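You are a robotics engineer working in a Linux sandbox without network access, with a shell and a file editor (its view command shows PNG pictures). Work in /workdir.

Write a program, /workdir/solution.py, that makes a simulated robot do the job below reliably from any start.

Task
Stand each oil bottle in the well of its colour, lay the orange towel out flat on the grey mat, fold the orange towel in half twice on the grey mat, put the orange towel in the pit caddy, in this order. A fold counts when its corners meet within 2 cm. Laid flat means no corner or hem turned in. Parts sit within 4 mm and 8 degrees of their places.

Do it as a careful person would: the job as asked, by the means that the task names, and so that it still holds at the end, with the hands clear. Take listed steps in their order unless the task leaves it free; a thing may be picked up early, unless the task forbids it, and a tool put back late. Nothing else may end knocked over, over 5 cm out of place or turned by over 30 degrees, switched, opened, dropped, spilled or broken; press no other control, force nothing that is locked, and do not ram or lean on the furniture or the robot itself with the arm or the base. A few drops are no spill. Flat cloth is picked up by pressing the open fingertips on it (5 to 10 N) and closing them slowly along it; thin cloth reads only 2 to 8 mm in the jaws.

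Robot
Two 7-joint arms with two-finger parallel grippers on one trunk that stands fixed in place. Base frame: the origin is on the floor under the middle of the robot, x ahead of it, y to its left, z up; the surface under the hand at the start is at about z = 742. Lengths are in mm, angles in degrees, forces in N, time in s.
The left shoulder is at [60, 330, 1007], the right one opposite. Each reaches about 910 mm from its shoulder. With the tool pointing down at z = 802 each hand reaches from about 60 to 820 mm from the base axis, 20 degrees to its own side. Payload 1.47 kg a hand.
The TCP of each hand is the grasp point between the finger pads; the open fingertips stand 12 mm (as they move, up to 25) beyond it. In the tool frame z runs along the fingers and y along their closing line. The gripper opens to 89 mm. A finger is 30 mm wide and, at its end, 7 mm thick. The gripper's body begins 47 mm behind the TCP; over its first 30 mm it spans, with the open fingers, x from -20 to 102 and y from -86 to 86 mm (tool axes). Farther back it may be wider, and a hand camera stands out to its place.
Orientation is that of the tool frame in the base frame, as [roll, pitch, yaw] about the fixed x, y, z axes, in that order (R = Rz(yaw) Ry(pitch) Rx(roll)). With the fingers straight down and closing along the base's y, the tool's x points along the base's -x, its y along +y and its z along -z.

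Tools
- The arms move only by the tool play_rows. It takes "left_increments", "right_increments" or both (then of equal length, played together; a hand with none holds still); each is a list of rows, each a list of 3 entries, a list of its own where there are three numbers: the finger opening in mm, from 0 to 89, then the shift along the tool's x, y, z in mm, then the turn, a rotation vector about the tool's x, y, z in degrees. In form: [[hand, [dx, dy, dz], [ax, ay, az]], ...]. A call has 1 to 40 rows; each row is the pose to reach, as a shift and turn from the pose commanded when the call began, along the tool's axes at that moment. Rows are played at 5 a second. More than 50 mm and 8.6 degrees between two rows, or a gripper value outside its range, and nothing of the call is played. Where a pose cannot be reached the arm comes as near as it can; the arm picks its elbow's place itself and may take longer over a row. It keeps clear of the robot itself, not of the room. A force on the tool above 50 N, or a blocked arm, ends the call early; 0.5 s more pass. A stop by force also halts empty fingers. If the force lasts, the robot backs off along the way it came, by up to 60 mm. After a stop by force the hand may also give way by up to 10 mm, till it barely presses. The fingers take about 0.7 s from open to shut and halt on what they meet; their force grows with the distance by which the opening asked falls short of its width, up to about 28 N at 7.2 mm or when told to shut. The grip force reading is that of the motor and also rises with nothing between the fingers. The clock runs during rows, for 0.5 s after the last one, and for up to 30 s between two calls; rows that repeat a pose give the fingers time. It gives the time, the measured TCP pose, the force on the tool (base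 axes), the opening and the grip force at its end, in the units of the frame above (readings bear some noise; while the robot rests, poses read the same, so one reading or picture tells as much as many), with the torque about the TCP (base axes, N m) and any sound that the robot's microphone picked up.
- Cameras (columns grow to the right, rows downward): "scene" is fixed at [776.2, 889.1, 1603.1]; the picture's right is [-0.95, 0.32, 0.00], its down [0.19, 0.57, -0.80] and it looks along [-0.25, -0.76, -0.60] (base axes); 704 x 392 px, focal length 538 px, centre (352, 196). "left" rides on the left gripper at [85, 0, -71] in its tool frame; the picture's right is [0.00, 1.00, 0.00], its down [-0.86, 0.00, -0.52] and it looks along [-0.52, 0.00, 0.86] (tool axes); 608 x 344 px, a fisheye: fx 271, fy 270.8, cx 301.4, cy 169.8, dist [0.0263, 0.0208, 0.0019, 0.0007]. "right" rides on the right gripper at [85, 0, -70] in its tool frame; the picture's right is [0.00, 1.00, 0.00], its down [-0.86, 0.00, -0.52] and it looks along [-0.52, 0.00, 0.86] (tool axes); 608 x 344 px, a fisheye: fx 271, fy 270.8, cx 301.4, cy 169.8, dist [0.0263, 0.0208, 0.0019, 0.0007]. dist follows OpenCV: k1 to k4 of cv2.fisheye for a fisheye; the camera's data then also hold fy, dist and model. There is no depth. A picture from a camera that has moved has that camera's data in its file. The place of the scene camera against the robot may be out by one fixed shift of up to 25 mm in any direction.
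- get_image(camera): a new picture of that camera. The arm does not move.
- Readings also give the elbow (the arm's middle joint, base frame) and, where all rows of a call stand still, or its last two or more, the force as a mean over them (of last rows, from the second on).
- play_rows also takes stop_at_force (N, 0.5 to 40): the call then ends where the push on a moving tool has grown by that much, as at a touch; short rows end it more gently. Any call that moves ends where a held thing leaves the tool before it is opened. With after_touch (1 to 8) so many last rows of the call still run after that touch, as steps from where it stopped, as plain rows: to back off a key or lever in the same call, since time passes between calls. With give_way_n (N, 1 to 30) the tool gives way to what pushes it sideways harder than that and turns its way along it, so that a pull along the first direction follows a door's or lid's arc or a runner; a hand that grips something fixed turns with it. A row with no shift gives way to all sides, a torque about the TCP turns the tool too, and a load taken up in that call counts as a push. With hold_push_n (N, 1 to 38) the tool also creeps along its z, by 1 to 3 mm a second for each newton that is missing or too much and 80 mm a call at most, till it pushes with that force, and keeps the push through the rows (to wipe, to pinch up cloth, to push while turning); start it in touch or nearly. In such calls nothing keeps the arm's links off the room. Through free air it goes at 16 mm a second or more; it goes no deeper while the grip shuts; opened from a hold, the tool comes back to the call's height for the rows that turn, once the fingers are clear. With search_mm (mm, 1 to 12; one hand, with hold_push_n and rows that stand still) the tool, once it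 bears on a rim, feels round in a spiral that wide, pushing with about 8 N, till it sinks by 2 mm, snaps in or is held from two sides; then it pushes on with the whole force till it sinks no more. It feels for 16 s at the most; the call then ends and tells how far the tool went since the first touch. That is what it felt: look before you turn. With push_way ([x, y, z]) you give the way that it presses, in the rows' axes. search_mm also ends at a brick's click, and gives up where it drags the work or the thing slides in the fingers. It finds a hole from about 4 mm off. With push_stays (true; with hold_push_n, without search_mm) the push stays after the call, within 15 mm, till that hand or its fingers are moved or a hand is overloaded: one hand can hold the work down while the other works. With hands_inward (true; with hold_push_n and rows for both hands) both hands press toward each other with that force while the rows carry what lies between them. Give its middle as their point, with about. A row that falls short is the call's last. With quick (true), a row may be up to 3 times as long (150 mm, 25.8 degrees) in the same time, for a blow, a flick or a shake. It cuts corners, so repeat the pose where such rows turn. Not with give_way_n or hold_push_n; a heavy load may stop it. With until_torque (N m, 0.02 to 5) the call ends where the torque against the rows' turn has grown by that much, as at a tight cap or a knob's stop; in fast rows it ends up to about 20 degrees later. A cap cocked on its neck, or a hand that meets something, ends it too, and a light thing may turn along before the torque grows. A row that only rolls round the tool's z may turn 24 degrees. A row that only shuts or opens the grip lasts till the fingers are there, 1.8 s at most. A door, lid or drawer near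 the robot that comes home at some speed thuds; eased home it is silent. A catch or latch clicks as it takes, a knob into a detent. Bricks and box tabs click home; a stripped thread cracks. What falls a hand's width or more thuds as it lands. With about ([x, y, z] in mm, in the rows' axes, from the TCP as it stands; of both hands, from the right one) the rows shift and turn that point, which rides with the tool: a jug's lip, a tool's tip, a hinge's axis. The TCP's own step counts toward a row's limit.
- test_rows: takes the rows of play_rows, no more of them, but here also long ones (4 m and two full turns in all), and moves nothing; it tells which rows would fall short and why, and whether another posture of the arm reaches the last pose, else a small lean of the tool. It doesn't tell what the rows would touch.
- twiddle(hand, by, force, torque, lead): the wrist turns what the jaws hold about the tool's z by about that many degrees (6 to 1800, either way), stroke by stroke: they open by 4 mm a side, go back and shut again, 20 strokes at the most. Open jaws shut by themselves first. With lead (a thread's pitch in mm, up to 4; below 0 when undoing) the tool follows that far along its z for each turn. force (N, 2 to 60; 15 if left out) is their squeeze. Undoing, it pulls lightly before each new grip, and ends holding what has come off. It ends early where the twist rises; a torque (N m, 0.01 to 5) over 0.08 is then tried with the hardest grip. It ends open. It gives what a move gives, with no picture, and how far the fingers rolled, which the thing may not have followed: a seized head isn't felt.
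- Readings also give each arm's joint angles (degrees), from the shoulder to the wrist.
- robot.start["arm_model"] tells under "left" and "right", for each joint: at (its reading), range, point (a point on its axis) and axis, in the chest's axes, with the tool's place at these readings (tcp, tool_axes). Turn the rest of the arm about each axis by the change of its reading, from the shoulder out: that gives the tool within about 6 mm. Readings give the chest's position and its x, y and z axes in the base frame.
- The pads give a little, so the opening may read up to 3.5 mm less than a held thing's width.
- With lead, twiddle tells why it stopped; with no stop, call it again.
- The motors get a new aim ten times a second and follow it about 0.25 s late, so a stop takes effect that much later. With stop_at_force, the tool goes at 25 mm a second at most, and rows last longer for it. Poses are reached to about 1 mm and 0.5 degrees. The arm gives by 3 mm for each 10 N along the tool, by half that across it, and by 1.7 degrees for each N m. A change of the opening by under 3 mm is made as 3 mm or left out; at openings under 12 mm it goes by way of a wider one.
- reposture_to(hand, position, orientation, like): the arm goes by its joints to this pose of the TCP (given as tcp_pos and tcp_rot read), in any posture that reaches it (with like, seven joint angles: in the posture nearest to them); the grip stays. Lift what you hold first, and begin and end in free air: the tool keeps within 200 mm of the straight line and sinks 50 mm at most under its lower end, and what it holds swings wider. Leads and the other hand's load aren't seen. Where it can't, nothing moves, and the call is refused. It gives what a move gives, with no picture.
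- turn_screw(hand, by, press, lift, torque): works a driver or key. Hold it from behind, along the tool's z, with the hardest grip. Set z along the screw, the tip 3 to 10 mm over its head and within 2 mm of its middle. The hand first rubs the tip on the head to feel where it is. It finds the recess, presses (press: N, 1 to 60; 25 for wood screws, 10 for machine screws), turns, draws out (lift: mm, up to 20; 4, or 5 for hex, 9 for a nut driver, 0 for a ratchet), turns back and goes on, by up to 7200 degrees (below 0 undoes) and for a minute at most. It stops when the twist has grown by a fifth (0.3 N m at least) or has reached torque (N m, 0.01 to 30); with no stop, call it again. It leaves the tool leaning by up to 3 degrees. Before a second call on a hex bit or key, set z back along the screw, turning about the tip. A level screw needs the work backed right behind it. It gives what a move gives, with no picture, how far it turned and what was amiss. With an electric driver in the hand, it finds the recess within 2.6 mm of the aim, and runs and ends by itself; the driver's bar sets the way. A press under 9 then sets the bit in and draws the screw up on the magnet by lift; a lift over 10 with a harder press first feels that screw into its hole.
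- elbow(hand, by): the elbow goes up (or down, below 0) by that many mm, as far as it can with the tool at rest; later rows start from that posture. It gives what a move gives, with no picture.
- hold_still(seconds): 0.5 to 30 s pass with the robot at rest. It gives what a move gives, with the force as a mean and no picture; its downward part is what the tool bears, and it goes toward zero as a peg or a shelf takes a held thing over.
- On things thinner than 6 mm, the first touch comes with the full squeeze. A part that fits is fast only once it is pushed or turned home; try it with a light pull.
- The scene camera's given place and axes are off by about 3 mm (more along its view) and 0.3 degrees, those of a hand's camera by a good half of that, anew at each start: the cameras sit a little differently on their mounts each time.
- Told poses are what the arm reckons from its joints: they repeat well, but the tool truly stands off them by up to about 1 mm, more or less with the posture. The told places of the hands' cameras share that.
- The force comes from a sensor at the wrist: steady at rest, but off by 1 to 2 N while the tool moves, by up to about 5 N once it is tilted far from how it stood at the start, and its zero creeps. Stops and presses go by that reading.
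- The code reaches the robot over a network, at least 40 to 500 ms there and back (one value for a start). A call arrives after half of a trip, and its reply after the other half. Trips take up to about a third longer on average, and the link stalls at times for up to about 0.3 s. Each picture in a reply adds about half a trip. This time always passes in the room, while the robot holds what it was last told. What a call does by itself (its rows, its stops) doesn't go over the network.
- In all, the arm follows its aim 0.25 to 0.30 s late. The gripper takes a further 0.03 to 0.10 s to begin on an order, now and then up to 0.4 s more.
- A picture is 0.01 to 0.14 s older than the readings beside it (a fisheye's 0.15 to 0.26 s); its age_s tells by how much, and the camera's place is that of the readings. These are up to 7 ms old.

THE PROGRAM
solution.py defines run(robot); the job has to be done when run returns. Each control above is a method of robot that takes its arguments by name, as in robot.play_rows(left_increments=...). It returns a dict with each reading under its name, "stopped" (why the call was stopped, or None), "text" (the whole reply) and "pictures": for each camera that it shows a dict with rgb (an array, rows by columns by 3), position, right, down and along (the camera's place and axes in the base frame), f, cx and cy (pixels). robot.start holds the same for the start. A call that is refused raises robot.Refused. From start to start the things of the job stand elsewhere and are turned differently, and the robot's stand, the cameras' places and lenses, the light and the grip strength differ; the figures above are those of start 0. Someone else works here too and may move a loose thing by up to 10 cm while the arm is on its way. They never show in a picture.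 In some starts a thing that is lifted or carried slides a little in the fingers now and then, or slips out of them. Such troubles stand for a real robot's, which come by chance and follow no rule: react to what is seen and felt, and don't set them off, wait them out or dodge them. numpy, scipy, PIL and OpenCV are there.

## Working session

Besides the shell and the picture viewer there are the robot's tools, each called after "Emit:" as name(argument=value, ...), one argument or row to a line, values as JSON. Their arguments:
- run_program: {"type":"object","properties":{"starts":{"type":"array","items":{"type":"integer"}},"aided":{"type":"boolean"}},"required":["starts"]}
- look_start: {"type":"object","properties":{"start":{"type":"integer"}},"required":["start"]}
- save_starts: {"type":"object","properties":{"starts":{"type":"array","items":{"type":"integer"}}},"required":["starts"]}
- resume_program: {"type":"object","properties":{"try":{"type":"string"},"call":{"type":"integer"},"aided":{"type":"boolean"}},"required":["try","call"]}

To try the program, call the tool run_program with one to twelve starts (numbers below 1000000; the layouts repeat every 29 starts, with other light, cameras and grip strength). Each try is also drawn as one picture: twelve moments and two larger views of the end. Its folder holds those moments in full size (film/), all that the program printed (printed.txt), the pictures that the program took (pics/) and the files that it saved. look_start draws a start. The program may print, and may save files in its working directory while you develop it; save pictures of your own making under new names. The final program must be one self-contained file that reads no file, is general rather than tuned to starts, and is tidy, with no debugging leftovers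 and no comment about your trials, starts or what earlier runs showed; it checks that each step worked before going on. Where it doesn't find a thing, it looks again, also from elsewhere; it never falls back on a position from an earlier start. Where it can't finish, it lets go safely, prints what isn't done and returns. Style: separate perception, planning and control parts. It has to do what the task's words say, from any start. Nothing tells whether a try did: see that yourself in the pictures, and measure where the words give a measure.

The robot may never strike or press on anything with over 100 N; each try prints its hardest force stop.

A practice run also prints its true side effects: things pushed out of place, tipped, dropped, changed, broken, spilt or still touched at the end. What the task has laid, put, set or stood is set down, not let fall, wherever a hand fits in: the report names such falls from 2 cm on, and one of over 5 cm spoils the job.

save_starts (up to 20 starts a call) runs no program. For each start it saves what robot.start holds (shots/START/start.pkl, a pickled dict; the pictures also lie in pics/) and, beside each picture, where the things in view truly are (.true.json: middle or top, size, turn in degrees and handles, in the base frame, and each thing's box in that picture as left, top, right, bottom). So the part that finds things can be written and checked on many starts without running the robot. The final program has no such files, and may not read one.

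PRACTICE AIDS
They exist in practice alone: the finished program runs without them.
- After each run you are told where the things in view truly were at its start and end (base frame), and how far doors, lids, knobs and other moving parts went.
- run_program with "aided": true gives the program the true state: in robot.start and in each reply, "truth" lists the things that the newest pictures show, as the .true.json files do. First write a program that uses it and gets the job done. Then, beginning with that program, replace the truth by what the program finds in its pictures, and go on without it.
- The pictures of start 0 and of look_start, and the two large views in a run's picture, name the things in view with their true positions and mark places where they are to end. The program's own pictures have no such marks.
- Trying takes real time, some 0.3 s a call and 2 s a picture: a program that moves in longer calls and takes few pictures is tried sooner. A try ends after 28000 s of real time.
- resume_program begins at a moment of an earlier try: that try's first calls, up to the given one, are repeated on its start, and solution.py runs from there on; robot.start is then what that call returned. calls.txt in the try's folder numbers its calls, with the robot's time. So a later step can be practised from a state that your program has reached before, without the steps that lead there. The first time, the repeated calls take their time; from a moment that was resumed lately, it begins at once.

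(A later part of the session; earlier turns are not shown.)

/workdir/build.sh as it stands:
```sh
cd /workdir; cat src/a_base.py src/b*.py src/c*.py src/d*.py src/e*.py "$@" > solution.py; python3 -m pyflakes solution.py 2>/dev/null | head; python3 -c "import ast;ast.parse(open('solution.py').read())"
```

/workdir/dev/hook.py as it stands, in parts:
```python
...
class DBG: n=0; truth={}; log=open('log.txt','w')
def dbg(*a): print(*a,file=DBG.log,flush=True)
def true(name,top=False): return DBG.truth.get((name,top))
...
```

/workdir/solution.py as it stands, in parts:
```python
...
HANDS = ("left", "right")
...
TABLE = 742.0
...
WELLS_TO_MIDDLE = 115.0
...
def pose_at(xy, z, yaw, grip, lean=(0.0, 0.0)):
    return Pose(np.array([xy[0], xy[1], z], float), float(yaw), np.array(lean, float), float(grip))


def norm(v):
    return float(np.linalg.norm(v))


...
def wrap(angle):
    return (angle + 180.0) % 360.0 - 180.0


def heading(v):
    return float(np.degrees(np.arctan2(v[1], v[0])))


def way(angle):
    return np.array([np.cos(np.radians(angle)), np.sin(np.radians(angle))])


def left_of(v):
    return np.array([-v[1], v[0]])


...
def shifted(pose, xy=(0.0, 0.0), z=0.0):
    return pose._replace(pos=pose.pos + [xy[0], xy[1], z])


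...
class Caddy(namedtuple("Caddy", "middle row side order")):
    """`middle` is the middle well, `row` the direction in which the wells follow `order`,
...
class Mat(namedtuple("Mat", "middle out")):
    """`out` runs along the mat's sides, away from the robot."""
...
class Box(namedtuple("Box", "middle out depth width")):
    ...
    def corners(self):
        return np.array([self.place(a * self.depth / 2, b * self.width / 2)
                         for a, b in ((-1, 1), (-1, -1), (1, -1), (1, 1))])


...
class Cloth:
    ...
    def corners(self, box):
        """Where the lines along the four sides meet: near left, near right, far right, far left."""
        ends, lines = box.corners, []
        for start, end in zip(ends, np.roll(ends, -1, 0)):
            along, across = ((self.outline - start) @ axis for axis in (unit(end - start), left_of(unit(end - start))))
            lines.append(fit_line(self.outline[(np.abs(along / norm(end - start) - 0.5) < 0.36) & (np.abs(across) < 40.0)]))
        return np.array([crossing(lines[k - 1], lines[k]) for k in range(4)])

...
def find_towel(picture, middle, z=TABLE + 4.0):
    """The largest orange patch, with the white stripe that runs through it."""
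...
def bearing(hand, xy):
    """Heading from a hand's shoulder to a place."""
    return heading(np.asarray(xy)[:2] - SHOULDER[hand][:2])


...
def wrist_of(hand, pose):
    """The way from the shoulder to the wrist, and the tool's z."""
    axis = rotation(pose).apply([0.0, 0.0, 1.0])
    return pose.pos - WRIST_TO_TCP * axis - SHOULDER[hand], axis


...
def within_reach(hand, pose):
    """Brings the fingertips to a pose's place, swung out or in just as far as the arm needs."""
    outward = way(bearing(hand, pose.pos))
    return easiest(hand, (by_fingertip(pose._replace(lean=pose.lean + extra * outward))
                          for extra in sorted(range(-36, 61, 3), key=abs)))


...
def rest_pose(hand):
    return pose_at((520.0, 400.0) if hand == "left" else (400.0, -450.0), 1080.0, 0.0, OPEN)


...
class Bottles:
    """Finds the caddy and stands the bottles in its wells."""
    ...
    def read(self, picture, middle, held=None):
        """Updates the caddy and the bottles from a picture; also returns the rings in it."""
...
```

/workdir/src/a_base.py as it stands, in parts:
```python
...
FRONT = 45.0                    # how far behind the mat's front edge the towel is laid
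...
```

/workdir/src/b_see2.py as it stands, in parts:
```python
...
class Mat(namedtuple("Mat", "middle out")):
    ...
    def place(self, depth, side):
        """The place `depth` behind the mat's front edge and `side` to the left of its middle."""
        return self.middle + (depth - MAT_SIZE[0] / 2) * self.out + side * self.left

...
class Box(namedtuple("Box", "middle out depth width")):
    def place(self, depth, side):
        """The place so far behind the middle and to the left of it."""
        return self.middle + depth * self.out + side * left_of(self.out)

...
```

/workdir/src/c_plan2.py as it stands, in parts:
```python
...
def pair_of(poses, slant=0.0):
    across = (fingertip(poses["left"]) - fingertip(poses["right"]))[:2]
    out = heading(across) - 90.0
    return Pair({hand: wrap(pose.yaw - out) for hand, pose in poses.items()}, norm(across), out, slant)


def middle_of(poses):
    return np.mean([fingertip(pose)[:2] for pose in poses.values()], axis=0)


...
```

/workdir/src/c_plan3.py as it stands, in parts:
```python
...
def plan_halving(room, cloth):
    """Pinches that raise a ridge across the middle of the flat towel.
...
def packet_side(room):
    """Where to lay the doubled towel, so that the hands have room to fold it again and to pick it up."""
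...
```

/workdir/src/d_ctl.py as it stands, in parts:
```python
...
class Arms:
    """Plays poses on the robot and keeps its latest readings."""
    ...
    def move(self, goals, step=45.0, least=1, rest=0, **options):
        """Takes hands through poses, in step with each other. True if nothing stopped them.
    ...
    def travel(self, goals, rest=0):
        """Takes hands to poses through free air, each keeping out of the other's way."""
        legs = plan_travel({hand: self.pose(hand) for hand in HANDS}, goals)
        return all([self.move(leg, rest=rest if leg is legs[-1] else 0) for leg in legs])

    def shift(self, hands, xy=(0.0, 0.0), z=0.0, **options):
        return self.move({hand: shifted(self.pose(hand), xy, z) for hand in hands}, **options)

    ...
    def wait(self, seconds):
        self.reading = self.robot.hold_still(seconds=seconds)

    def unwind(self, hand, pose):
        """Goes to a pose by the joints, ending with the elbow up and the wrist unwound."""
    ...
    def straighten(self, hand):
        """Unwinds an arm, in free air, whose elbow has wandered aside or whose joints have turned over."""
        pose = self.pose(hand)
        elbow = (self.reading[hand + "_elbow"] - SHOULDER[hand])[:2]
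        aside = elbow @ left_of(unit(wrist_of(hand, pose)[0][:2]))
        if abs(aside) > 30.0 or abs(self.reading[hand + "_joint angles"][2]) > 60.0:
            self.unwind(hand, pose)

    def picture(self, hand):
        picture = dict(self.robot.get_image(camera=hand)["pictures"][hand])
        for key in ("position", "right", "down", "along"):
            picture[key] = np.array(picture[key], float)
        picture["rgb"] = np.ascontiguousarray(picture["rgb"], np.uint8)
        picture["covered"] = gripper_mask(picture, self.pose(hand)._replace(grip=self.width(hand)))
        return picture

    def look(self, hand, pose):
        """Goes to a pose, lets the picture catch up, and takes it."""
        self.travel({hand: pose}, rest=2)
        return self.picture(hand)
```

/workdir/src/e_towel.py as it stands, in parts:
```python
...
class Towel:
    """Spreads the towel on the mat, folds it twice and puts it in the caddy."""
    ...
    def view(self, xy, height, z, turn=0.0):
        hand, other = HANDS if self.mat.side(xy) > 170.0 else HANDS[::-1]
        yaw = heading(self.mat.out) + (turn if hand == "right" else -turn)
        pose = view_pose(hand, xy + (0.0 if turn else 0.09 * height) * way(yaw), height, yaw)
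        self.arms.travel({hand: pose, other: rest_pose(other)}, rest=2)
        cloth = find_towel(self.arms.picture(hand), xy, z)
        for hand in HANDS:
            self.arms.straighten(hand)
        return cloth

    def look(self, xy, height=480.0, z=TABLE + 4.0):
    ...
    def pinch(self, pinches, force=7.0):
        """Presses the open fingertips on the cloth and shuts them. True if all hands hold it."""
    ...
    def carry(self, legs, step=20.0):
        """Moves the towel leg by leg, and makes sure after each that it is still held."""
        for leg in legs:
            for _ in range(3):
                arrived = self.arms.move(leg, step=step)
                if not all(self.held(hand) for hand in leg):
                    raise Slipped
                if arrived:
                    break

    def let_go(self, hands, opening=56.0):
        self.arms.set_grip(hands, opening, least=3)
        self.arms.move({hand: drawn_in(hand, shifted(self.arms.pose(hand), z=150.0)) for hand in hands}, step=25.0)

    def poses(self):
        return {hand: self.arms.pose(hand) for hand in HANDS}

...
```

```bash
cd /workdir; grep -n -E 'SPREAD|IDS|^pic' runs/056_start1/log.txt | sed -n 20,40p | cut -c1-200; grep -n get_image runs/056_start1/calls.txt | sed -n 20,30p; grep -E "wall|blocked" runs/056_start14/log.txt | head; python3 dev/elb.py 056 14 2>&1 | tail -5; cat dev/elb.py
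```

```text
109:pic 20 left [[334, 143, 743], [412, 199, 751], [356, 238, 776], [361, 19, 743]] 0.25
132:pic 21 right [[340, -268, 744], [410, -192, 767], [594, -206, 744], [539, -442, 744]] 0.47
154:pic 22 right [[273, -345, 744], [331, -94, 745], [519, -166, 759], [547, -405, 744]] 0.68
177:pic 23 right [[247, -431, 744], [239, -187, 744], [613, -176, 745], [624, -435, 744]] 1.0
178:SPREAD ; [20] 0.25 xh3h 226; [21] 0.47 2h3h 199; [22] 0.68 1h0hH 193; [23] 1.00 FLAT
196:pic 24 right [[443, -348, 745], [443, -93, 745], [454, -91, 749], [455, -348, 749]] 0.51
199:pic 25 right [[443, -348, 745], [443, -93, 745], [454, -91, 749], [455, -348, 749]] 0.51
201:IDS 25 [1, 2, 3, 0]
219:pic 26 left [[434, -99, 761], [444, -100, 744], [455, -98, 750], [450, -79, 757]] 0.27
221:pic 27 right [[434, -99, 761], [444, -100, 744], [455, -98, 750], [450, -79, 757]] 0.27
222:IDS 27 [1, 2, 3, 0]
235:pic 28 left [[579, 26, 1098], [620, -75, 889], [572, 9, 1097], [581, 28, 1112]] 0.13
247:pic 29 left [[711, -87, 761], [636, -108, 749], [713, -108, 751], [733, -96, 758]] 0.23
248:IDS 29 [1, 2, 3, 0]
265:pic 30 right [[326, -76, 763], [292, -183, 756], [327, -302, 748], [363, -255, 753]] 0.38
287:pic 31 right [[547, -244, 745], [359, -267, 749], [365, -451, 744], [537, -454, 745]] 0.51
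310:pic 32 right [[446, -241, 744], [527, -251, 760], [506, -439, 755], [393, -459, 744]] 0.57
332:pic 33 right [[592, -262, 751], [407, -230, 744], [435, -459, 746], [511, -463, 750]] 0.53
357:pic 34 right [[398, -214, 750], [219, -122, 744], [240, -385, 744], [434, -427, 750]] 0.69
380:pic 35 right [[284, -280, 744], [306, -167, 759], [496, -151, 744], [498, -362, 745]] 0.55
402:pic 36 right [[522, -169, 751], [363, -149, 744], [449, -430, 744], [516, -399, 762]] 0.62
92:92 133.4 s get_image
113:113 182.5 s get_image
133:133 234.1 s get_image
155:155 280.8 s get_image
172:172 328.2 s get_image
175:175 331.1 s get_image
194:194 362.3 s get_image
196:196 365.3 s get_image
208:208 392.4 s get_image
220:220 414.8 s get_image
237:237 453.5 s get_image
   . 520.8 play l22 [428.5, 62.9, 1155.6] F[-0.8, -1.3, 0.1] w7.6/19.1 q[17, -16, 4, 109, 30, 76, 18] e[32, 335, 1303] r22 [428.9, -273.6, 1153.7] F[0.0, 1.0, -0.2] w8.4/17.0 q[57, -33, -47, 110, 5, 87, -56] e[22, -459, 1272] {'stop_at_force': 2.0} stopped in row 10 (right hand): the arm was blocked (forearm on something outside);  is now the measured one 
   . 575.1 play l10 [468.8, -165.4, 1022.2] F[-0.8, -0.3, 5.4] w4.4/21.0 q[39, 27, 12, 76, 2, 69, 19] e[189, 208, 1246] r10 [381.1, -317.4, 1021.4] F[-0.1, 0.2, 0.4] w8.8/19.5 q[46, -42, -39, 137, -15, 76, -71] e[-34, -472, 1251]  stopped in row 6 (right hand): the arm was blocked;  is now the measured one 
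   . 576.3 play l6 [464.2, -161.7, 1022.1] F[0.3, 0.6, 1.6] w4.4/20.8 q[39, 25, 12, 78, 2, 68, 20] e[186, 213, 1250] r6 [382.9, -318.6, 1026.1] F[0.1, -0.4, 0.0] w8.8/19.5 q[46, -42, -40, 136, -14, 76, -73] e[-31, -473, 1252]  stopped in row 2 (right hand): the arm was blocked (forearm on something outside);  is now the measured one 
   . 577.6 play l6 [462.9, -160.3, 1031.5] F[-1.0, 0.9, 3.9] w4.4/20.6 q[39, 24, 12, 78, 3, 68, 21] e[184, 215, 1253] r6 [383.6, -319.0, 1029.3] F[-0.2, -0.1, 0.1] w8.8/19.5 q[46, -42, -40, 135, -14, 77, -73] e[-31, -473, 1252]  stopped in row 2 (right hand): the arm was blocked (forearm on something outside);  is now the measured one 
   . 578.9 play l7 [460.2, -151.3, 1032.0] F[0.0, 1.4, 3.1] w4.4/20.6 q[38, 23, 12, 80, 4, 68, 22] e[180, 223, 1257] r7 [386.2, -316.2, 1034.4] F[-0.3, -0.2, -0.1] w8.8/20.3 q[46, -42, -40, 134, -13, 77, -74] e[-30, -473, 1252]  stopped in row 2 (right hand): the arm was blocked (forearm on something outside);  is now the measured one 
   . 580.1 play l7 [459.4, -149.9, 1033.4] F[-0.9, 1.9, 4.1] w4.4/20.8 q[37, 22, 13, 81, 4, 68, 22] e[177, 225, 1259] r7 [386.0, -316.4, 1034.5] F[-0.2, -0.1, 0.0] w8.8/19.6 q[46, -42, -40, 134, -13, 77, -74] e[-30, -473, 1252]  stopped in row 2 (right hand): the arm was blocked (forearm on something outside);  is now the measured one 
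   . 581.4 play l7 [458.0, -147.2, 1034.0] F[0.7, 1.7, 3.4] w4.4/20.5 q[37, 22, 13, 82, 4, 67, 22] e[177, 228, 1261] r7 [386.3, -316.4, 1036.1] F[-0.1, 0.0, 0.2] w8.8/19.6 q[46, -42, -40, 134, -13, 77, -75] e[-30, -473, 1252]  stopped in row 2 (right hand): the arm was blocked (forearm on something outside);  is now the measured one 
   . 584.1 play l40 [458.7, -143.5, 1036.2] F[-0.7, 0.3, 0.3] w4.4/20.7 q[36, 21, 13, 82, 6, 68, 21] e[178, 230, 1262] r40 [381.2, -317.8, 1038.1] F[0.1, -0.1, -0.1] w8.8/19.8 q[43, -41, -37, 134, -11, 78, -77] e[-36, -461, 1256] {'stop_at_force': 2.0} stopped in row 5 (right hand): the arm was blocked (forearm on something outside);  is now the measured one 
   . 586.9 play l11 [400.4, -113.8, 1082.7] F[-0.7, 0.3, 0.1] w4.8/20.8 q[34, 4, 14, 98, 14, 64, 27] e[112, 280, 1296] r11 [354.5, -297.9, 1084.2] F[0.0, 0.0, 0.1] w8.8/19.0 q[43, -42, -34, 128, -4, 88, -84] e[-39, -461, 1254]  stopped in row 6 (right hand): the arm was blocked (forearm on something outside);  is now the measured one 
   . 589.9 play l7 [342.3, -84.0, 1130.0] F[-0.6, 0.4, 0.1] w4.8/20.7 q[33, -12, 14, 110, 23, 63, 34] e[45, 325, 1304] r7 [329.2, -278.8, 1129.2] F[-0.1, -0.1, -0.1] w8.8/20.2 q[43, -41, -33, 122, 4, 96, -92] e[-37, -459, 1257]  stopped in row 6 (right hand): the arm was blocked (forearm on something outside);  is now the measured one 
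   110 l [434.8, 297.7, 1129.3] [-6, -33, 8, 126, 4, 70, 1] [-55, 310, 1280] 
   349 l [309.5, 36.5, 1156.6] [20, -34, 11, 124, 33, 76, -44] [-55, 361, 1280] 
   350 l [309.8, 36.5, 1156.5] [20, -34, 11, 123, 33, 76, -44] [-55, 360, 1280] 
   399 l [309.1, 27.1, 1156.6] [19, -33, 12, 123, 34, 74, 29] [-55, 358, 1279] 
   112 l [434.9, 297.8, 1129.0] [5, -33, 1, 126, -2, 70, 6] [-53, 339, 1282]
import re,glob,sys,numpy as np
for r in sorted(glob.glob(f'runs/{sys.argv[1]}_start*')):
    L=open(r+'/log.txt').read().splitlines(); out=[]
    for i,l in enumerate(L):
        for h,p,q,e in re.findall(r' ([lr])\d+ (\[.*?\]) F.*? q(\[.*?\]) e(\[.*?\])',l): out.append((eval(e)[0],i,h,p,q,e))
    out.sort(); print(r[5:],*[f'\n   {o[1]} {o[2]} {o[3]} {o[4]} {o[5]}' for o in out[:int(sys.argv[2])]])
```

```bash
cd /workdir; grep -n "520.8" runs/056_start14/log.txt | cut -c1-20; awk 'NR>=150 && NR<=345' runs/056_start14/log.txt | grep -E ' r[0-9]+ |repo|^pic' | sed -E 's/ l[0-9]+ \[[^]]*\] F\[[^]]*\] w[^ ]* q\[[^]]*\] e\[[^]]*\]//; s/F\[[^]]*\]//' | cut -c1-130 | tail -90
```

```text
273:   . 520.8 play 
   . 376.2 play r4 [474.0, -101.4, 834.8]  w11.1/15.2 q[48, 19, -14, 115, -12, 58, 44] e[166, -231, 1266]   
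   . 377.6 play r2 [473.5, -88.1, 820.3]  w11.1/15.7 q[50, 24, -13, 112, -14, 60, 47] e[176, -212, 1255]   
   . 378.9 play r2 [474.0, -90.3, 803.6]  w10.7/14.8 q[49, 25, -13, 112, -14, 58, 47] e[181, -207, 1250]   
   . 380.3 play r2 [474.1, -93.1, 792.0]  w11.1/14.7 q[49, 26, -13, 113, -14, 56, 47] e[184, -205, 1247]   
   . 382.9 play r8 [474.1, -74.7, 791.1]  w50.4/0.1 q[51, 28, -14, 110, -12, 57, 47] e[184, -195, 1241]   
   . 384.6 play r4 [474.2, -64.3, 831.4]  w50.4/0.1 q[52, 25, -14, 107, -12, 63, 47] e[175, -204, 1251]   
   . 386.2 play r3 [473.9, -64.5, 930.9]  w50.4/0.0 q[52, 18, -14, 101, -13, 77, 45] e[153, -230, 1270]   
pic 29 left [[547, -57, 764], [551, -57, 744], [558, -53, 750], [553, -40, 750]] 0.27
   . 392.6 play r9 [435.6, -109.4, 905.0]  w88.8/0.0 q[49, -12, -16, 146, -29, 31, 56] e[64, -347, 1303]   
pic 30 right [[547, -57, 764], [551, -57, 744], [558, -53, 750], [553, -40, 750]] 0.27
   . 397.3 play r11 [400.3, -449.2, 1080.7]  w88.8/0.1 q[40, -35, -43, 120, -23, 88, 4] e[-21, -447, 1268]   
pic 31 left [[700, 175, 1107], [697, 174, 1092], [697, 177, 1101], [690, 168, 1099]] 0.12
pic 32 left [[569, 300, 765], [573, 290, 747], [565, 297, 751], [552, 302, 754]] 0.25
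   . 452.8 play r5 [399.9, -451.5, 1079.9]  w88.8/0.0 q[40, -35, -43, 120, -23, 88, 3] e[-21, -445, 1267]   
   . 469.2 play r3 [400.1, -451.4, 1080.0]  w56.5/0.0 q[40, -35, -43, 120, -23, 88, 3] e[-22, -445, 1268]   
   . 470.6 play r2 [399.4, -451.8, 1140.2]  w56.5/0.1 q[40, -32, -41, 108, -20, 96, 1] e[-9, -435, 1277]   
   . 472.0 play r2 [399.7, -449.6, 1079.7]  w88.4/0.1 q[40, -35, -43, 120, -23, 88, 3] e[-22, -446, 1268]   
   . 492.1 play r11 [420.2, -86.7, 1125.1]  w88.4/0.0 q[50, -21, -7, 118, -18, 69, 48] e[27, -379, 1298]   
pic 33 right [[378, 128, 744], [438, 49, 754], [404, -175, 745], [389, -89, 744]] 0.41
   . 496.4 play r11 [387.8, -155.2, 917.1]  w56.1/0.0 q[60, -18, -31, 141, -11, 55, -32] e[61, -383, 1299]   
   . 497.9 play r3 [388.0, -155.7, 826.9]  w56.1/0.0 q[61, -5, -33, 148, -5, 36, -37] e[93, -330, 1303]   
   . 505.5 play r15 [387.8, -155.2, 769.4]  w56.1/0.0 q[60, 6, -31, 150, 8, 25, -46] e[122, -276, 1293] {'stop_at_force': 2.5} sto
   . 507.4 play r5 [389.5, -155.4, 766.1]  w57.1/1.8 q[60, 7, -31, 150, 9, 24, -47] e[124, -272, 1292] {'hold_push_n': 7.0}  
   . 510.9 play r9 [390.3, -153.5, 770.6]  w9.7/19.5 q[60, 7, -31, 149, 8, 25, -46] e[122, -275, 1293] {'hold_push_n': 7.0}  
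   . 513.1 play r6 [389.0, -154.6, 937.4]  w8.8/17.5 q[57, -19, -27, 139, -10, 58, -32] e[52, -385, 1299]   
   . 515.6 play r8 [410.9, -211.6, 1156.0]  w8.4/17.0 q[60, -37, -41, 116, 5, 80, -47] e[17, -470, 1266]   
   . 517.0 play r2 [429.0, -255.2, 1156.4]  w8.4/17.1 q[60, -35, -47, 111, 4, 85, -53] e[25, -468, 1268]   
   . 520.8 play r22 [428.9, -273.6, 1153.7]  w8.4/17.0 q[57, -33, -47, 110, 5, 87, -56] e[22, -459, 1272] {'stop_at_force': 2.0} s
   . 523.3 play r7 [614.3, -314.5, 1159.6]  w8.4/17.3 q[31, 32, -63, 55, 40, 110, -84] e[235, -279, 1242]   
   . 527.6 play r7 [613.7, -314.8, 1022.4]  w8.4/17.3 q[49, 30, -68, 87, 37, 86, -92] e[205, -239, 1251]   
   . 530.0 play r7 [532.2, -314.9, 927.9]  w8.4/17.1 q[74, 18, -82, 119, 32, 64, -93] e[136, -248, 1283]   
   . 532.1 play r6 [449.3, -315.0, 859.8]  w8.4/16.7 q[101, 20, -104, 140, 38, 53, -100] e[94, -234, 1287]   
   . 534.3 play r6 [358.8, -315.5, 785.6]  w8.4/17.1 q[113, 23, -109, 160, 53, 41, -112] e[67, -220, 1284]   
   . 535.7 play r2 [337.9, -315.5, 773.0]  w8.8/17.1 q[108, 21, -104, 159, 47, 43, -108] e[80, -224, 1285]   
   . 537.9 play r6 [335.5, -333.3, 770.7]  w44.7/0.2 q[104, 19, -104, 159, 45, 42, -110] e[89, -235, 1288]   
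   . 539.4 play r3 [335.5, -333.3, 770.7]  w44.7/0.0 q[104, 20, -104, 159, 45, 42, -110] e[89, -235, 1288]   
   . 541.6 play r6 [335.4, -332.7, 920.7]  w44.1/0.1 q[119, 45, -134, 149, 37, 80, -108] e[5, -153, 1241]   
   . 545.1 play r13 [462.6, -158.2, 1124.9]  w88.8/0.0 q[110, 66, -130, 115, 56, 92, -20] e[9, -77, 1156]   
pic 34 right [[319, 15, 749], [501, -119, 744], [337, -360, 752], [527, -201, 748]] 0.57
   . 550.0 repo r0 [462.5, -158.5, 1124.7]  w88.8/0.2 q[28, -22, 0, 119, -10, 65, 31] e[4, -359, 1298]   
   . 551.7 play r4 [403.5, -164.2, 1167.1]  w88.8/0.0 q[28, -30, 3, 118, -9, 76, 32] e[-30, -375, 1286]   
pic 35 right [[319, 15, 749], [501, -119, 744], [337, -360, 752], [527, -201, 748]] 0.57
   . 556.8 play r14 [354.1, -331.1, 917.2]  w85.7/0.1 q[36, -39, -34, 154, -23, 62, -50] e[-44, -442, 1262]   
   . 558.5 play r3 [353.6, -332.1, 826.7]  w85.7/0.0 q[38, -26, -43, 162, -27, 41, -49] e[9, -414, 1288]   
   . 565.9 play r15 [353.9, -331.7, 773.1]  w85.7/0.0 q[44, -11, -50, 164, -21, 25, -54] e[71, -374, 1301] {'stop_at_force': 2.5} 
   . 567.8 play r5 [355.2, -331.2, 768.1]  w86.3/1.2 q[45, -9, -50, 164, -20, 23, -55] e[79, -368, 1302] {'hold_push_n': 7.0}  
   . 570.8 play r9 [354.5, -331.0, 772.4]  w9.2/20.1 q[45, -11, -50, 164, -20, 24, -56] e[74, -372, 1300] {'hold_push_n': 7.0}  
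   . 573.1 play r6 [353.3, -330.7, 939.7]  w9.2/19.8 q[37, -41, -33, 151, -23, 66, -49] e[-49, -446, 1258]   
   . 575.1 play r10 [381.1, -317.4, 1021.4]  w8.8/19.5 q[46, -42, -39, 137, -15, 76, -71] e[-34, -472, 1251]  stopped in row 6 (ri
   . 576.3 play r6 [382.9, -318.6, 1026.1]  w8.8/19.5 q[46, -42, -40, 136, -14, 76, -73] e[-31, -473, 1252]  stopped in row 2 (rig
   . 577.6 play r6 [383.6, -319.0, 1029.3]  w8.8/19.5 q[46, -42, -40, 135, -14, 77, -73] e[-31, -473, 1252]  stopped in row 2 (rig
   . 578.9 play r7 [386.2, -316.2, 1034.4]  w8.8/20.3 q[46, -42, -40, 134, -13, 77, -74] e[-30, -473, 1252]  stopped in row 2 (rig
   . 580.1 play r7 [386.0, -316.4, 1034.5]  w8.8/19.6 q[46, -42, -40, 134, -13, 77, -74] e[-30, -473, 1252]  stopped in row 2 (rig
   . 581.4 play r7 [386.3, -316.4, 1036.1]  w8.8/19.6 q[46, -42, -40, 134, -13, 77, -75] e[-30, -473, 1252]  stopped in row 2 (rig
   . 584.1 play r40 [381.2, -317.8, 1038.1]  w8.8/19.8 q[43, -41, -37, 134, -11, 78, -77] e[-36, -461, 1256] {'stop_at_force': 2.0
   . 586.9 play r11 [354.5, -297.9, 1084.2]  w8.8/19.0 q[43, -42, -34, 128, -4, 88, -84] e[-39, -461, 1254]  stopped in row 6 (rig
   . 589.9 play r7 [329.2, -278.8, 1129.2]  w8.8/20.2 q[43, -41, -33, 122, 4, 96, -92] e[-37, -459, 1257]  stopped in row 6 (right
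   . 591.7 play r3 [313.2, -265.3, 1157.3]  w8.8/19.6 q[45, -42, -33, 118, 8, 101, -94] e[-34, -465, 1255]   
   . 592.8 play r1 [314.6, -265.2, 1156.8]  w8.8/19.5 q[46, -42, -34, 118, 8, 101, -95] e[-32, -466, 1255]   
   . 594.3 play r2 [336.3, -264.7, 1130.2]  w8.8/19.5 q[44, -44, -34, 124, 6, 91, -97] e[-44, -470, 1248]   
   . 597.6 play r11 [496.3, -267.5, 1003.6]  w8.8/19.5 q[61, -14, -62, 122, 20, 66, -124] e[76, -394, 1296]   
   . 600.7 play r11 [629.3, -265.7, 839.6]  w8.8/19.1 q[37, 43, -53, 98, 66, 77, -155] e[264, -230, 1200]   
   . 602.3 play r3 [628.3, -266.8, 788.5]  w8.8/18.8 q[34, 47, -49, 99, 69, 73, -159] e[279, -228, 1181]   
   . 604.5 play r3 [628.3, -266.7, 788.9]  w56.1/0.0 q[34, 47, -49, 99, 69, 73, -158] e[278, -228, 1180]   
   . 606.8 play r6 [629.3, -266.2, 939.3]  w56.1/0.0 q[39, 35, -58, 93, 58, 84, -147] e[235, -244, 1231]   
   . 612.0 play r21 [511.6, -167.2, 1125.5]  w88.8/0.1 q[108, 55, -123, 109, 51, 83, -17] e[32, -103, 1198]   
pic 36 right [[362, -80, 751], [444, -318, 755], [664, -296, 744], [637, -56, 744]] 0.62
   . 617.0 repo r0 [511.5, -166.9, 1126.0]  w88.8/0.1 q[23, -15, 0, 113, -9, 63, 26] e[38, -338, 1304]   
   . 621.2 play r12 [448.7, -298.3, 916.9]  w42.0/0.1 q[20, -12, -14, 138, -4, 54, -11] e[54, -346, 1304]   
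   . 623.5 play r3 [448.8, -297.6, 826.9]  w42.0/0.0 q[19, -1, -15, 144, -1, 37, -13] e[106, -327, 1300]   
   . 631.0 play r15 [449.0, -297.9, 770.4]  w42.0/0.1 q[19, 8, -13, 146, 4, 26, -17] e[152, -312, 1290] {'stop_at_force': 2.5} sto
   . 633.0 play r5 [449.0, -297.2, 768.9]  w42.4/1.5 q[19, 9, -13, 146, 4, 26, -17] e[153, -311, 1289] {'hold_push_n': 7.0}  
   . 635.9 play r9 [444.9, -282.8, 769.8]  w4.8/20.7 q[20, 8, -12, 146, 4, 26, -14] e[148, -309, 1290] {'hold_push_n': 7.0}  
   . 638.3 play r6 [444.3, -282.1, 936.6]  w4.4/20.7 q[20, -14, -12, 136, -4, 57, -9] e[43, -347, 1303]   
   . 640.9 play r8 [422.5, -242.6, 1160.1]  w4.4/20.5 q[18, -18, -4, 103, -1, 95, 15] e[24, -345, 1302]   
   . 642.3 play r2 [429.3, -197.8, 1160.2]  w4.4/20.8 q[20, -14, 0, 100, 0, 94, 20] e[40, -337, 1304]   
   . 644.3 play r37 [428.7, -207.6, 1160.8]  w4.4/20.9 q[19, -15, -1, 100, 0, 94, 19] e[36, -339, 1304] {'stop_at_force': 2.0} sto
   . 647.6 play r11 [739.0, -254.1, 1156.8]  w4.4/20.8 q[10, 27, -6, 58, 3, 72, 6] e[238, -302, 1243]   
   . 651.0 play r2 [740.8, -252.8, 1135.7]  w4.4/20.5 q[10, 30, -5, 56, 3, 73, 6] e[247, -303, 1235]   
   . 653.1 play r6 [667.8, -252.5, 1043.5]  w4.4/21.1 q[10, 29, -5, 65, 3, 86, 6] e[246, -300, 1236]   
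   . 656.9 play r14 [467.4, -252.7, 860.4]  w4.4/21.0 q[14, -1, -3, 138, 0, 44, 12] e[105, -321, 1300]   
   . 659.0 play r6 [379.5, -252.5, 785.6]  w4.4/20.7 q[15, -4, -2, 158, 0, 27, 14] e[89, -323, 1303]   
   . 660.3 play r2 [354.1, -252.8, 772.6]  w4.4/20.9 q[16, -6, -1, 163, -1, 23, 16] e[81, -325, 1304]   
   . 662.5 play r6 [356.2, -269.6, 772.2]  w44.1/0.1 q[14, -5, -3, 161, 0, 27, 13] e[88, -325, 1302]   
   . 664.0 play r3 [355.2, -269.5, 772.1]  w44.1/0.0 q[14, -5, -3, 161, 0, 27, 13] e[87, -325, 1302]   
   . 666.2 play r6 [356.1, -269.6, 922.7]  w44.1/0.1 q[15, -28, -4, 150, -2, 61, 14] e[-28, -357, 1290]   
   . 670.0 play r14 [539.6, -154.6, 1123.9]  w88.8/0.1 q[17, -9, 6, 107, -8, 62, 26] e[65, -322, 1305]   
pic 37 right [[342, -31, 746], [343, -279, 745], [715, -281, 747], [715, -24, 748]] 1.0
   . 674.6 play r14 [530.2, -259.4, 916.4]  w43.7/0.0 q[7, 4, 1, 120, 0, 55, 101] e[134, -319, 1294]   
   . 676.1 play r2 [528.7, -258.5, 826.4]  w43.7/0.0 q[7, 13, 1, 126, 0, 41, 101] e[174, -314, 1280]   
```

```bash
cd /workdir; python3 - <<'EOF'
s=open('src/d_ctl.py').read()
old=s[s.index('        pose = self.pose(hand)\n        elbow ='):s.index('    def picture(self, hand):')]
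new='''        pose, joints = self.pose(hand), self.reading[hand + "_joint angles"]
        swung = joints[0] - (-1.0 if hand == "left" else 1.0) * heading(wrist_of(hand, pose)[0])
        if abs(wrap(swung)) > 10.0 or abs(joints[2]) > 20.0:
            self.unwind(hand, pose)

'''
s=s.replace(old,new)
old='''        return all([self.move(leg, rest=rest if leg is legs[-1] else 0) for leg in legs])
'''
new='''        for leg in legs:
            self.move(leg, rest=rest if leg is legs[-1] else 0)
        for hand, goal in goals.items():
            if goal.pos[2] > TABLE + 220.0:
                self.straighten(hand)
'''
assert old in s
s=s.replace(old,new)
open('src/d_ctl.py','w').write(s)
s=open('src/e_towel.py').read()
old='''        cloth = find_towel(self.arms.picture(hand), xy, z)
        for hand in HANDS:
            self.arms.straighten(hand)
        return cloth
'''
new='''        return find_towel(self.arms.picture(hand), xy, z)
'''
assert old in s
open('src/e_towel.py','w').write(s.replace(old,new))
EOF
cat > dev/x2.py <<'EOF'
ROUNDS=20; BIAS=0.; SKEW=0.; TURNOVER=238.; INSET=np.array([6.,8.])
def cs(): return np.array(true('orange towel')['own_corners'],float)
def iv(v): return '(%s)'%','.join('%d'%round(x) for x in v)
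def size(T,out=None):
    box=T.cloth.box(T.mat.out if out is None else out); return f'[{DBG.n}] {box.depth:.0f}x{box.width:.0f}'
def setup(robot,caddy,mat):
    """caddy=(x,y,yaw) as reported"""
    A=Arms(robot); B=Bottles(A); T=Towel(A,B); T.mat=Mat(np.array(mat,float),way(0.))
    inward=way(caddy[2]+90.); row=-left_of(inward)
    B.caddy=Caddy(np.array(caddy[:2])-WELLS_TO_MIDDLE*inward,row,1,('green','yellow','red','blue','purple'))
    return A,B,T
def stack(ids,out=way(0.)):
    c=cs()[ids]; e=(c[:,:2]-c[0,:2])@np.array([out,left_of(out)]).T; dbg('IDS',DBG.n,ids)
    return ' '.join(n+iv(v) for n,v in zip('BCD',e[1:]))+f" max {max(norm((a-b)[:2]) for a,b in combinations(c,2)):.0f}"
def nudge(A,hand,xy,move,force,yaw=None,grip=0.):
    pose=within_reach(hand,pose_at(xy,TABLE,bearing(hand,xy) if yaw is None else yaw,grip))
    A.travel({**{h:rest_pose(h) for h in HANDS},hand:shifted(pose,z=60.)})
    A.move({hand:shifted(pose,z=25.)})
    A.move({hand:shifted(pose,z=-5.)},step=3.,stop_at_force=1.5)
    if force: A.move({hand:A.pose(hand)},least=5,hold_push_n=force)
    A.shift([hand],move,step=2.,rest=2,**({'hold_push_n':force} if force else {}))
    A.shift([hand],z=40.,step=10.)
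EOF
cat > dev/e57.py <<'EOF'
def run(robot):
    A,B,T=setup(robot,(631,3,-166),(465,-255)); ids=[1,2,3,0]
    T.look(np.array([360.,-220.]),330.,TABLE+6); c0=cs()[ids,:2]; print(size(T),c0.tolist())
    for force,at,mv in ((2.,(-25,-30),(0,10)),(4.,(-25,-30),(0,-10)),(2.,(-25,-60),(-8,0)),(2.,(-60,-130),(-8,8)),(5.,(-60,-130),(-8,8))):
        far=T.cloth.corners(T.cloth.box(T.mat.out))[3]
        nudge(A,'right',far+at,mv,force)
        T.look(T.cloth.middle,330.,TABLE+6); c=cs()[ids,:2]; print(force,at,mv,size(T),*[n+iv(v) for n,v in zip('ABCD',c-c0)]); c0=c
EOF
sh build.sh dev/x2.py dev/e57.py dev/hook.py; grep -n "def travel" -A12 solution.py | head -20; grep -n "travel(" solution.py
```

```text
1165:    def travel(self, goals, rest=0):
1166-        """Takes hands to poses through free air, each keeping out of the other's way."""
1167-        legs = plan_travel({hand: self.pose(hand) for hand in HANDS}, goals)
1168-        for leg in legs:
1169-            self.move(leg, rest=rest if leg is legs[-1] else 0)
1170-        for hand, goal in goals.items():
1171-            if goal.pos[2] > TABLE + 220.0:
1172-                self.straighten(hand)
1173-
1174-    def shift(self, hands, xy=(0.0, 0.0), z=0.0, **options):
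1175-        return self.move({hand: shifted(self.pose(hand), xy, z) for hand in hands}, **options)
1176-
1177-    def set_grip(self, hands, grip, least=1, **options):
750:def plan_travel(now, goals):
1165:    def travel(self, goals, rest=0):
1167:        legs = plan_travel({hand: self.pose(hand) for hand in HANDS}, goals)
1212:        self.travel({hand: pose}, rest=2)
1422:        self.arms.travel({hand: pose, other: rest_pose(other)}, rest=2)
1446:        arms.travel({**{hand: rest_pose(hand) for hand in HANDS}, **approach(pinches)})
1506:        self.arms.travel({hand: rest_pose(hand) for hand in free})
1640:    A.travel({**{h:rest_pose(h) for h in HANDS},hand:shifted(pose,z=60.)})
```

Emit:
resume_program(
  try="056_start1",
  call=175,
  aided=true,
)

```text
start 1: the program ran to its end; ended at 426 s after 74 calls; force stops 0; side effects: none; picture: runs/057_start1/film.png
truly, at the start (base frame, mm): pit caddy middle [631.0, 4.0, 761.0], turned -166.0 degrees; green capped oil middle [564.0, 41.0, 793.0], turned -166.0 degrees; yellow capped oil middle [673.0, 68.0, 792.0], turned -166.0 degrees; red capped oil middle [603.0, -1.0, 793.0], turned -166.0 degrees; blue capped oil middle [618.0, 55.0, 792.0], turned -166.0 degrees; purple capped oil middle [658.0, 13.0, 793.0], turned -166.0 degrees; orange towel middle [323.0, 154.0, 762.0], its own corners [[334.0, 143.0, 743.0], [412.0, 199.0, 751.0], [356.0, 238.0, 776.0], [361.0, 19.0, 743.0]], 25% lying open; grey mat top [465.0, -255.0, 741.0], turned 90.0 degrees; pit caddy top [636.0, -16.0, 745.0], turned 14.0 degrees; red tape gun middle [624.0, 302.0, 769.0], turned 10.0 degrees; brown spares carton right bottom flap middle [499.0, 465.0, 744.0], turned to -0.0 degrees (shut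 90.0, open 0.0); brown spares carton back bottom flap middle [495.0, 495.0, 751.0], turned to 0.0 degrees (shut 90.0, open 0.0); brown spares carton right wall middle [582.0, 465.0, 744.0], turned to 2.0 degrees (shut 90.0, open 0.0); brown spares carton back wall middle [582.0, 495.0, 751.0], turned to 178.0 degrees (shut 90.0, open 0.0)
truly, at the end (base frame, mm): pit caddy middle [631.0, 4.0, 761.0], turned -166.0 degrees; green capped oil middle [672.0, 132.0, 792.0], turned -157.0 degrees; yellow capped oil middle [638.0, 123.0, 792.0], turned -166.0 degrees; red capped oil middle [603.0, 115.0, 792.0], turned -174.0 degrees; blue capped oil middle [569.0, 107.0, 792.0], turned -166.0 degrees; purple capped oil middle [535.0, 98.0, 792.0], turned -166.0 degrees; orange towel middle [353.0, -202.0, 748.0], its own corners [[446.0, -319.0, 745.0], [427.0, -71.0, 745.0], [438.0, -70.0, 749.0], [458.0, -317.0, 749.0]], 51% lying open; grey mat top [465.0, -255.0, 741.0], turned 90.0 degrees; pit caddy top [636.0, -16.0, 746.0], turned 14.0 degrees; brown spares carton right bottom flap middle [499.0, 465.0, 744.0], turned to -0.0 degrees (shut 90.0, open 0.0); brown spares carton back bottom flap middle [495.0, 495.0, 751.0], turned to 0.0 degrees (shut 90.0, open 0.0); brown spares carton right wall middle [582.0, 465.0, 744.0], turned to 2.0 degrees (shut 90.0, open 0.0); red tape gun middle [624.0, 302.0, 769.0], turned 10.0 degrees; brown spares carton back wall middle [582.0, 495.0, 751.0], turned to 178.0 degrees (shut 90.0, open 0.0); brown spares carton back top flap middle [668.0, 495.0, 751.0], turned to 0.0 degrees (shut 90.0, open 0.0); brown spares carton front bottom flap middle [495.0, 635.0, 742.0], turned to 0.0 degrees (shut 90.0, open 0.0)
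truly, parts that move: brown spares carton right bottom flap turns from 90 (shut) to 0 (open) degrees: -0 at the start, -0 to -0 on the way, -0 at the end; brown spares carton back bottom flap turns from 90 (shut) to 0 (open) degrees: 0 at the start, 0 to 0 on the way, 0 at the end; brown spares carton right wall turns from 90 (shut) to 0 (open) degrees: 2 at the start, 2 to 2 on the way, 2 at the end; brown spares carton back wall turns from 90 (shut) to 0 (open) degrees: 178 at the start, 178 to 178 on the way, 178 at the end; brown spares carton back top flap turns from 90 (shut) to 0 (open) degrees: 0 at the start, 0 to 0 on the way, 0 at the end; brown spares carton front bottom flap turns from 90 (shut) to 0 (open) degrees: 0 at the start, 0 to 0 on the way, 0 at the end
[2] 196x264 [[443.0, -93.0], [454.0, -91.0], [455.0, -348.0], [443.0, -348.0]]
2.0 (-25, -30) (0, 10) [4] 197x266 A(-1,10) B(-1,10) C(7,9) D(7,8)
4.0 (-25, -30) (0, -10) [6] 197x263 A(1,-4) B(1,-5) C(0,0) D(0,0)
2.0 (-25, -60) (-8, 0) [8] 196x264 A(-3,1) B(-3,2) C(0,0) D(0,1)
2.0 (-60, -130) (-8, 8) [10] 196x265 A(-5,6) B(-5,5) C(-1,12) D(-1,10)
5.0 (-60, -130) (-8, 8) [12] 197x264 A(-8,9) B(-8,9) C(-3,10) D(-3,10)
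```

```bash
cd /workdir; cat > dev/e58.py <<'EOF'
def order():
    c=cs(); o=sorted(range(4),key=lambda i:c[i,0]); a,d=sorted(o[:2],key=lambda i:-c[i,1]); b,cc=sorted(o[2:],key=lambda i:-c[i,1]); return [a,b,cc,d]
def laying(T,pair,side,leans):
    out=T.mat.out; legs=[]
    for depth,z,share in ((200.,198.,1.),(160.,153.,1.),(100.,98.,.7),(20.,25.,.2),(0.,8.,0.)):
        legs.append({h:within_reach(h,pose_at(T.mat.place(FRONT+15.+depth,side+s*pair.span/2),TABLE+z,heading(out)+pair.yaws[h],0.,share*leans[h]*out)) for h,s in zip(HANDS,(1,-1))})
    return legs
def run(robot):
    A,B,T=setup(robot,(631,3,-166),(465,-255))
    T.look(np.array([440.,-300.])); ids=order()
    T.pinch(plan_halving(T.room,T.cloth)); pair=pair_of(T.poses()); side=packet_side(T.room)
    print(pair)
    T.carry([pair.at(middle_of(T.poses()),TABLE+208.)])
    for l,r in ((0,0),(55,0),(55,55),(0,55),(30,-20),(55,0),(0,0)):
        legs=laying(T,pair,side,{'left':l,'right':r})
        T.carry(legs[:1]); A.wait(1.); T.carry(legs[1:],step=15.)
        A.picture('left'); c=cs()[ids,:2]; print((l,r),'BA',iv(c[1]-c[0]),'CD',iv(c[2]-c[3]))
        if (l,r)==(0,0) and DBG.n>4: break
        T.carry([pair._replace(out=0.).at(T.mat.place(FRONT+150,side),TABLE+z) for z in (140.,215.)])
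    T.let_go(HANDS,30.); T.look(T.mat.place(150,side),330.,TABLE+6); c=cs()[ids,:2]; print('free BA',iv(c[1]-c[0]),'CD',iv(c[2]-c[3]))
EOF
sh build.sh dev/x2.py dev/e58.py dev/hook.py
```

```text
(no output)
```

Emit:
resume_program(
  try="056_start1",
  call=155,
  aided=true,
)

```text
start 1: the program ran to its end; ended at 428 s after 80 calls; force stops 0; side effects: none; picture: runs/058_start1/film.png
truly, at the start (base frame, mm): pit caddy middle [631.0, 4.0, 761.0], turned -166.0 degrees; green capped oil middle [564.0, 41.0, 793.0], turned -166.0 degrees; yellow capped oil middle [673.0, 68.0, 792.0], turned -166.0 degrees; red capped oil middle [603.0, -1.0, 793.0], turned -166.0 degrees; blue capped oil middle [618.0, 55.0, 792.0], turned -166.0 degrees; purple capped oil middle [658.0, 13.0, 793.0], turned -166.0 degrees; orange towel middle [323.0, 154.0, 762.0], its own corners [[334.0, 143.0, 743.0], [412.0, 199.0, 751.0], [356.0, 238.0, 776.0], [361.0, 19.0, 743.0]], 25% lying open; grey mat top [465.0, -255.0, 741.0], turned 90.0 degrees; pit caddy top [636.0, -16.0, 745.0], turned 14.0 degrees; red tape gun middle [624.0, 302.0, 769.0], turned 10.0 degrees; brown spares carton right bottom flap middle [499.0, 465.0, 744.0], turned to -0.0 degrees (shut 90.0, open 0.0); brown spares carton back bottom flap middle [495.0, 495.0, 751.0], turned to 0.0 degrees (shut 90.0, open 0.0); brown spares carton right wall middle [582.0, 465.0, 744.0], turned to 2.0 degrees (shut 90.0, open 0.0); brown spares carton back wall middle [582.0, 495.0, 751.0], turned to 178.0 degrees (shut 90.0, open 0.0)
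truly, at the end (base frame, mm): pit caddy middle [631.0, 4.0, 761.0], turned -166.0 degrees; green capped oil middle [672.0, 132.0, 792.0], turned -157.0 degrees; yellow capped oil middle [638.0, 123.0, 792.0], turned -166.0 degrees; red capped oil middle [603.0, 115.0, 792.0], turned -174.0 degrees; blue capped oil middle [569.0, 107.0, 792.0], turned -166.0 degrees; purple capped oil middle [535.0, 98.0, 792.0], turned -166.0 degrees; orange towel middle [364.0, -220.0, 747.0], its own corners [[443.0, -354.0, 747.0], [453.0, -96.0, 745.0], [457.0, -90.0, 751.0], [451.0, -348.0, 749.0]], 51% lying open; grey mat top [465.0, -255.0, 741.0], turned 90.0 degrees; pit caddy top [636.0, -16.0, 746.0], turned 14.0 degrees; brown spares carton right bottom flap middle [499.0, 465.0, 744.0], turned to -0.0 degrees (shut 90.0, open 0.0); brown spares carton back bottom flap middle [495.0, 495.0, 751.0], turned to 0.0 degrees (shut 90.0, open 0.0); red tape gun middle [624.0, 302.0, 769.0], turned 10.0 degrees
truly, parts that move: brown spares carton right bottom flap turns from 90 (shut) to 0 (open) degrees: -0 at the start, -0 to -0 on the way, -0 at the end; brown spares carton back bottom flap turns from 90 (shut) to 0 (open) degrees: 0 at the start, 0 to 0 on the way, 0 at the end; brown spares carton right wall turns from 90 (shut) to 0 (open) degrees: 2 at the start, 2 to 2 on the way, 2 at the end; brown spares carton back wall turns from 90 (shut) to 0 (open) degrees: 178 at the start, 178 to 178 on the way, 178 at the end; brown spares carton back top flap turns from 90 (shut) to 0 (open) degrees: 0 at the start, 0 to 0 on the way, 0 at the end; brown spares carton front bottom flap turns from 90 (shut) to 0 (open) degrees: 0 at the start, 0 to 0 on the way, 0 at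 the end
Pair(yaws={'left': -89.74177700868846, 'right': -90.24099160813259}, span=208.06607926117795, out=2.4415152086360763, slant=0.0)
(0, 0) BA (9,-2) CD (12,-2)
(55, 0) BA (3,6) CD (12,6)
(55, 55) BA (7,2) CD (9,2)
(0, 55) BA (8,0) CD (14,0)
(30, -20) BA (5,6) CD (11,7)
(55, 0) BA (4,8) CD (10,9)
(0, 0) BA (5,6) CD (8,7)
free BA (4,6) CD (8,6)
```

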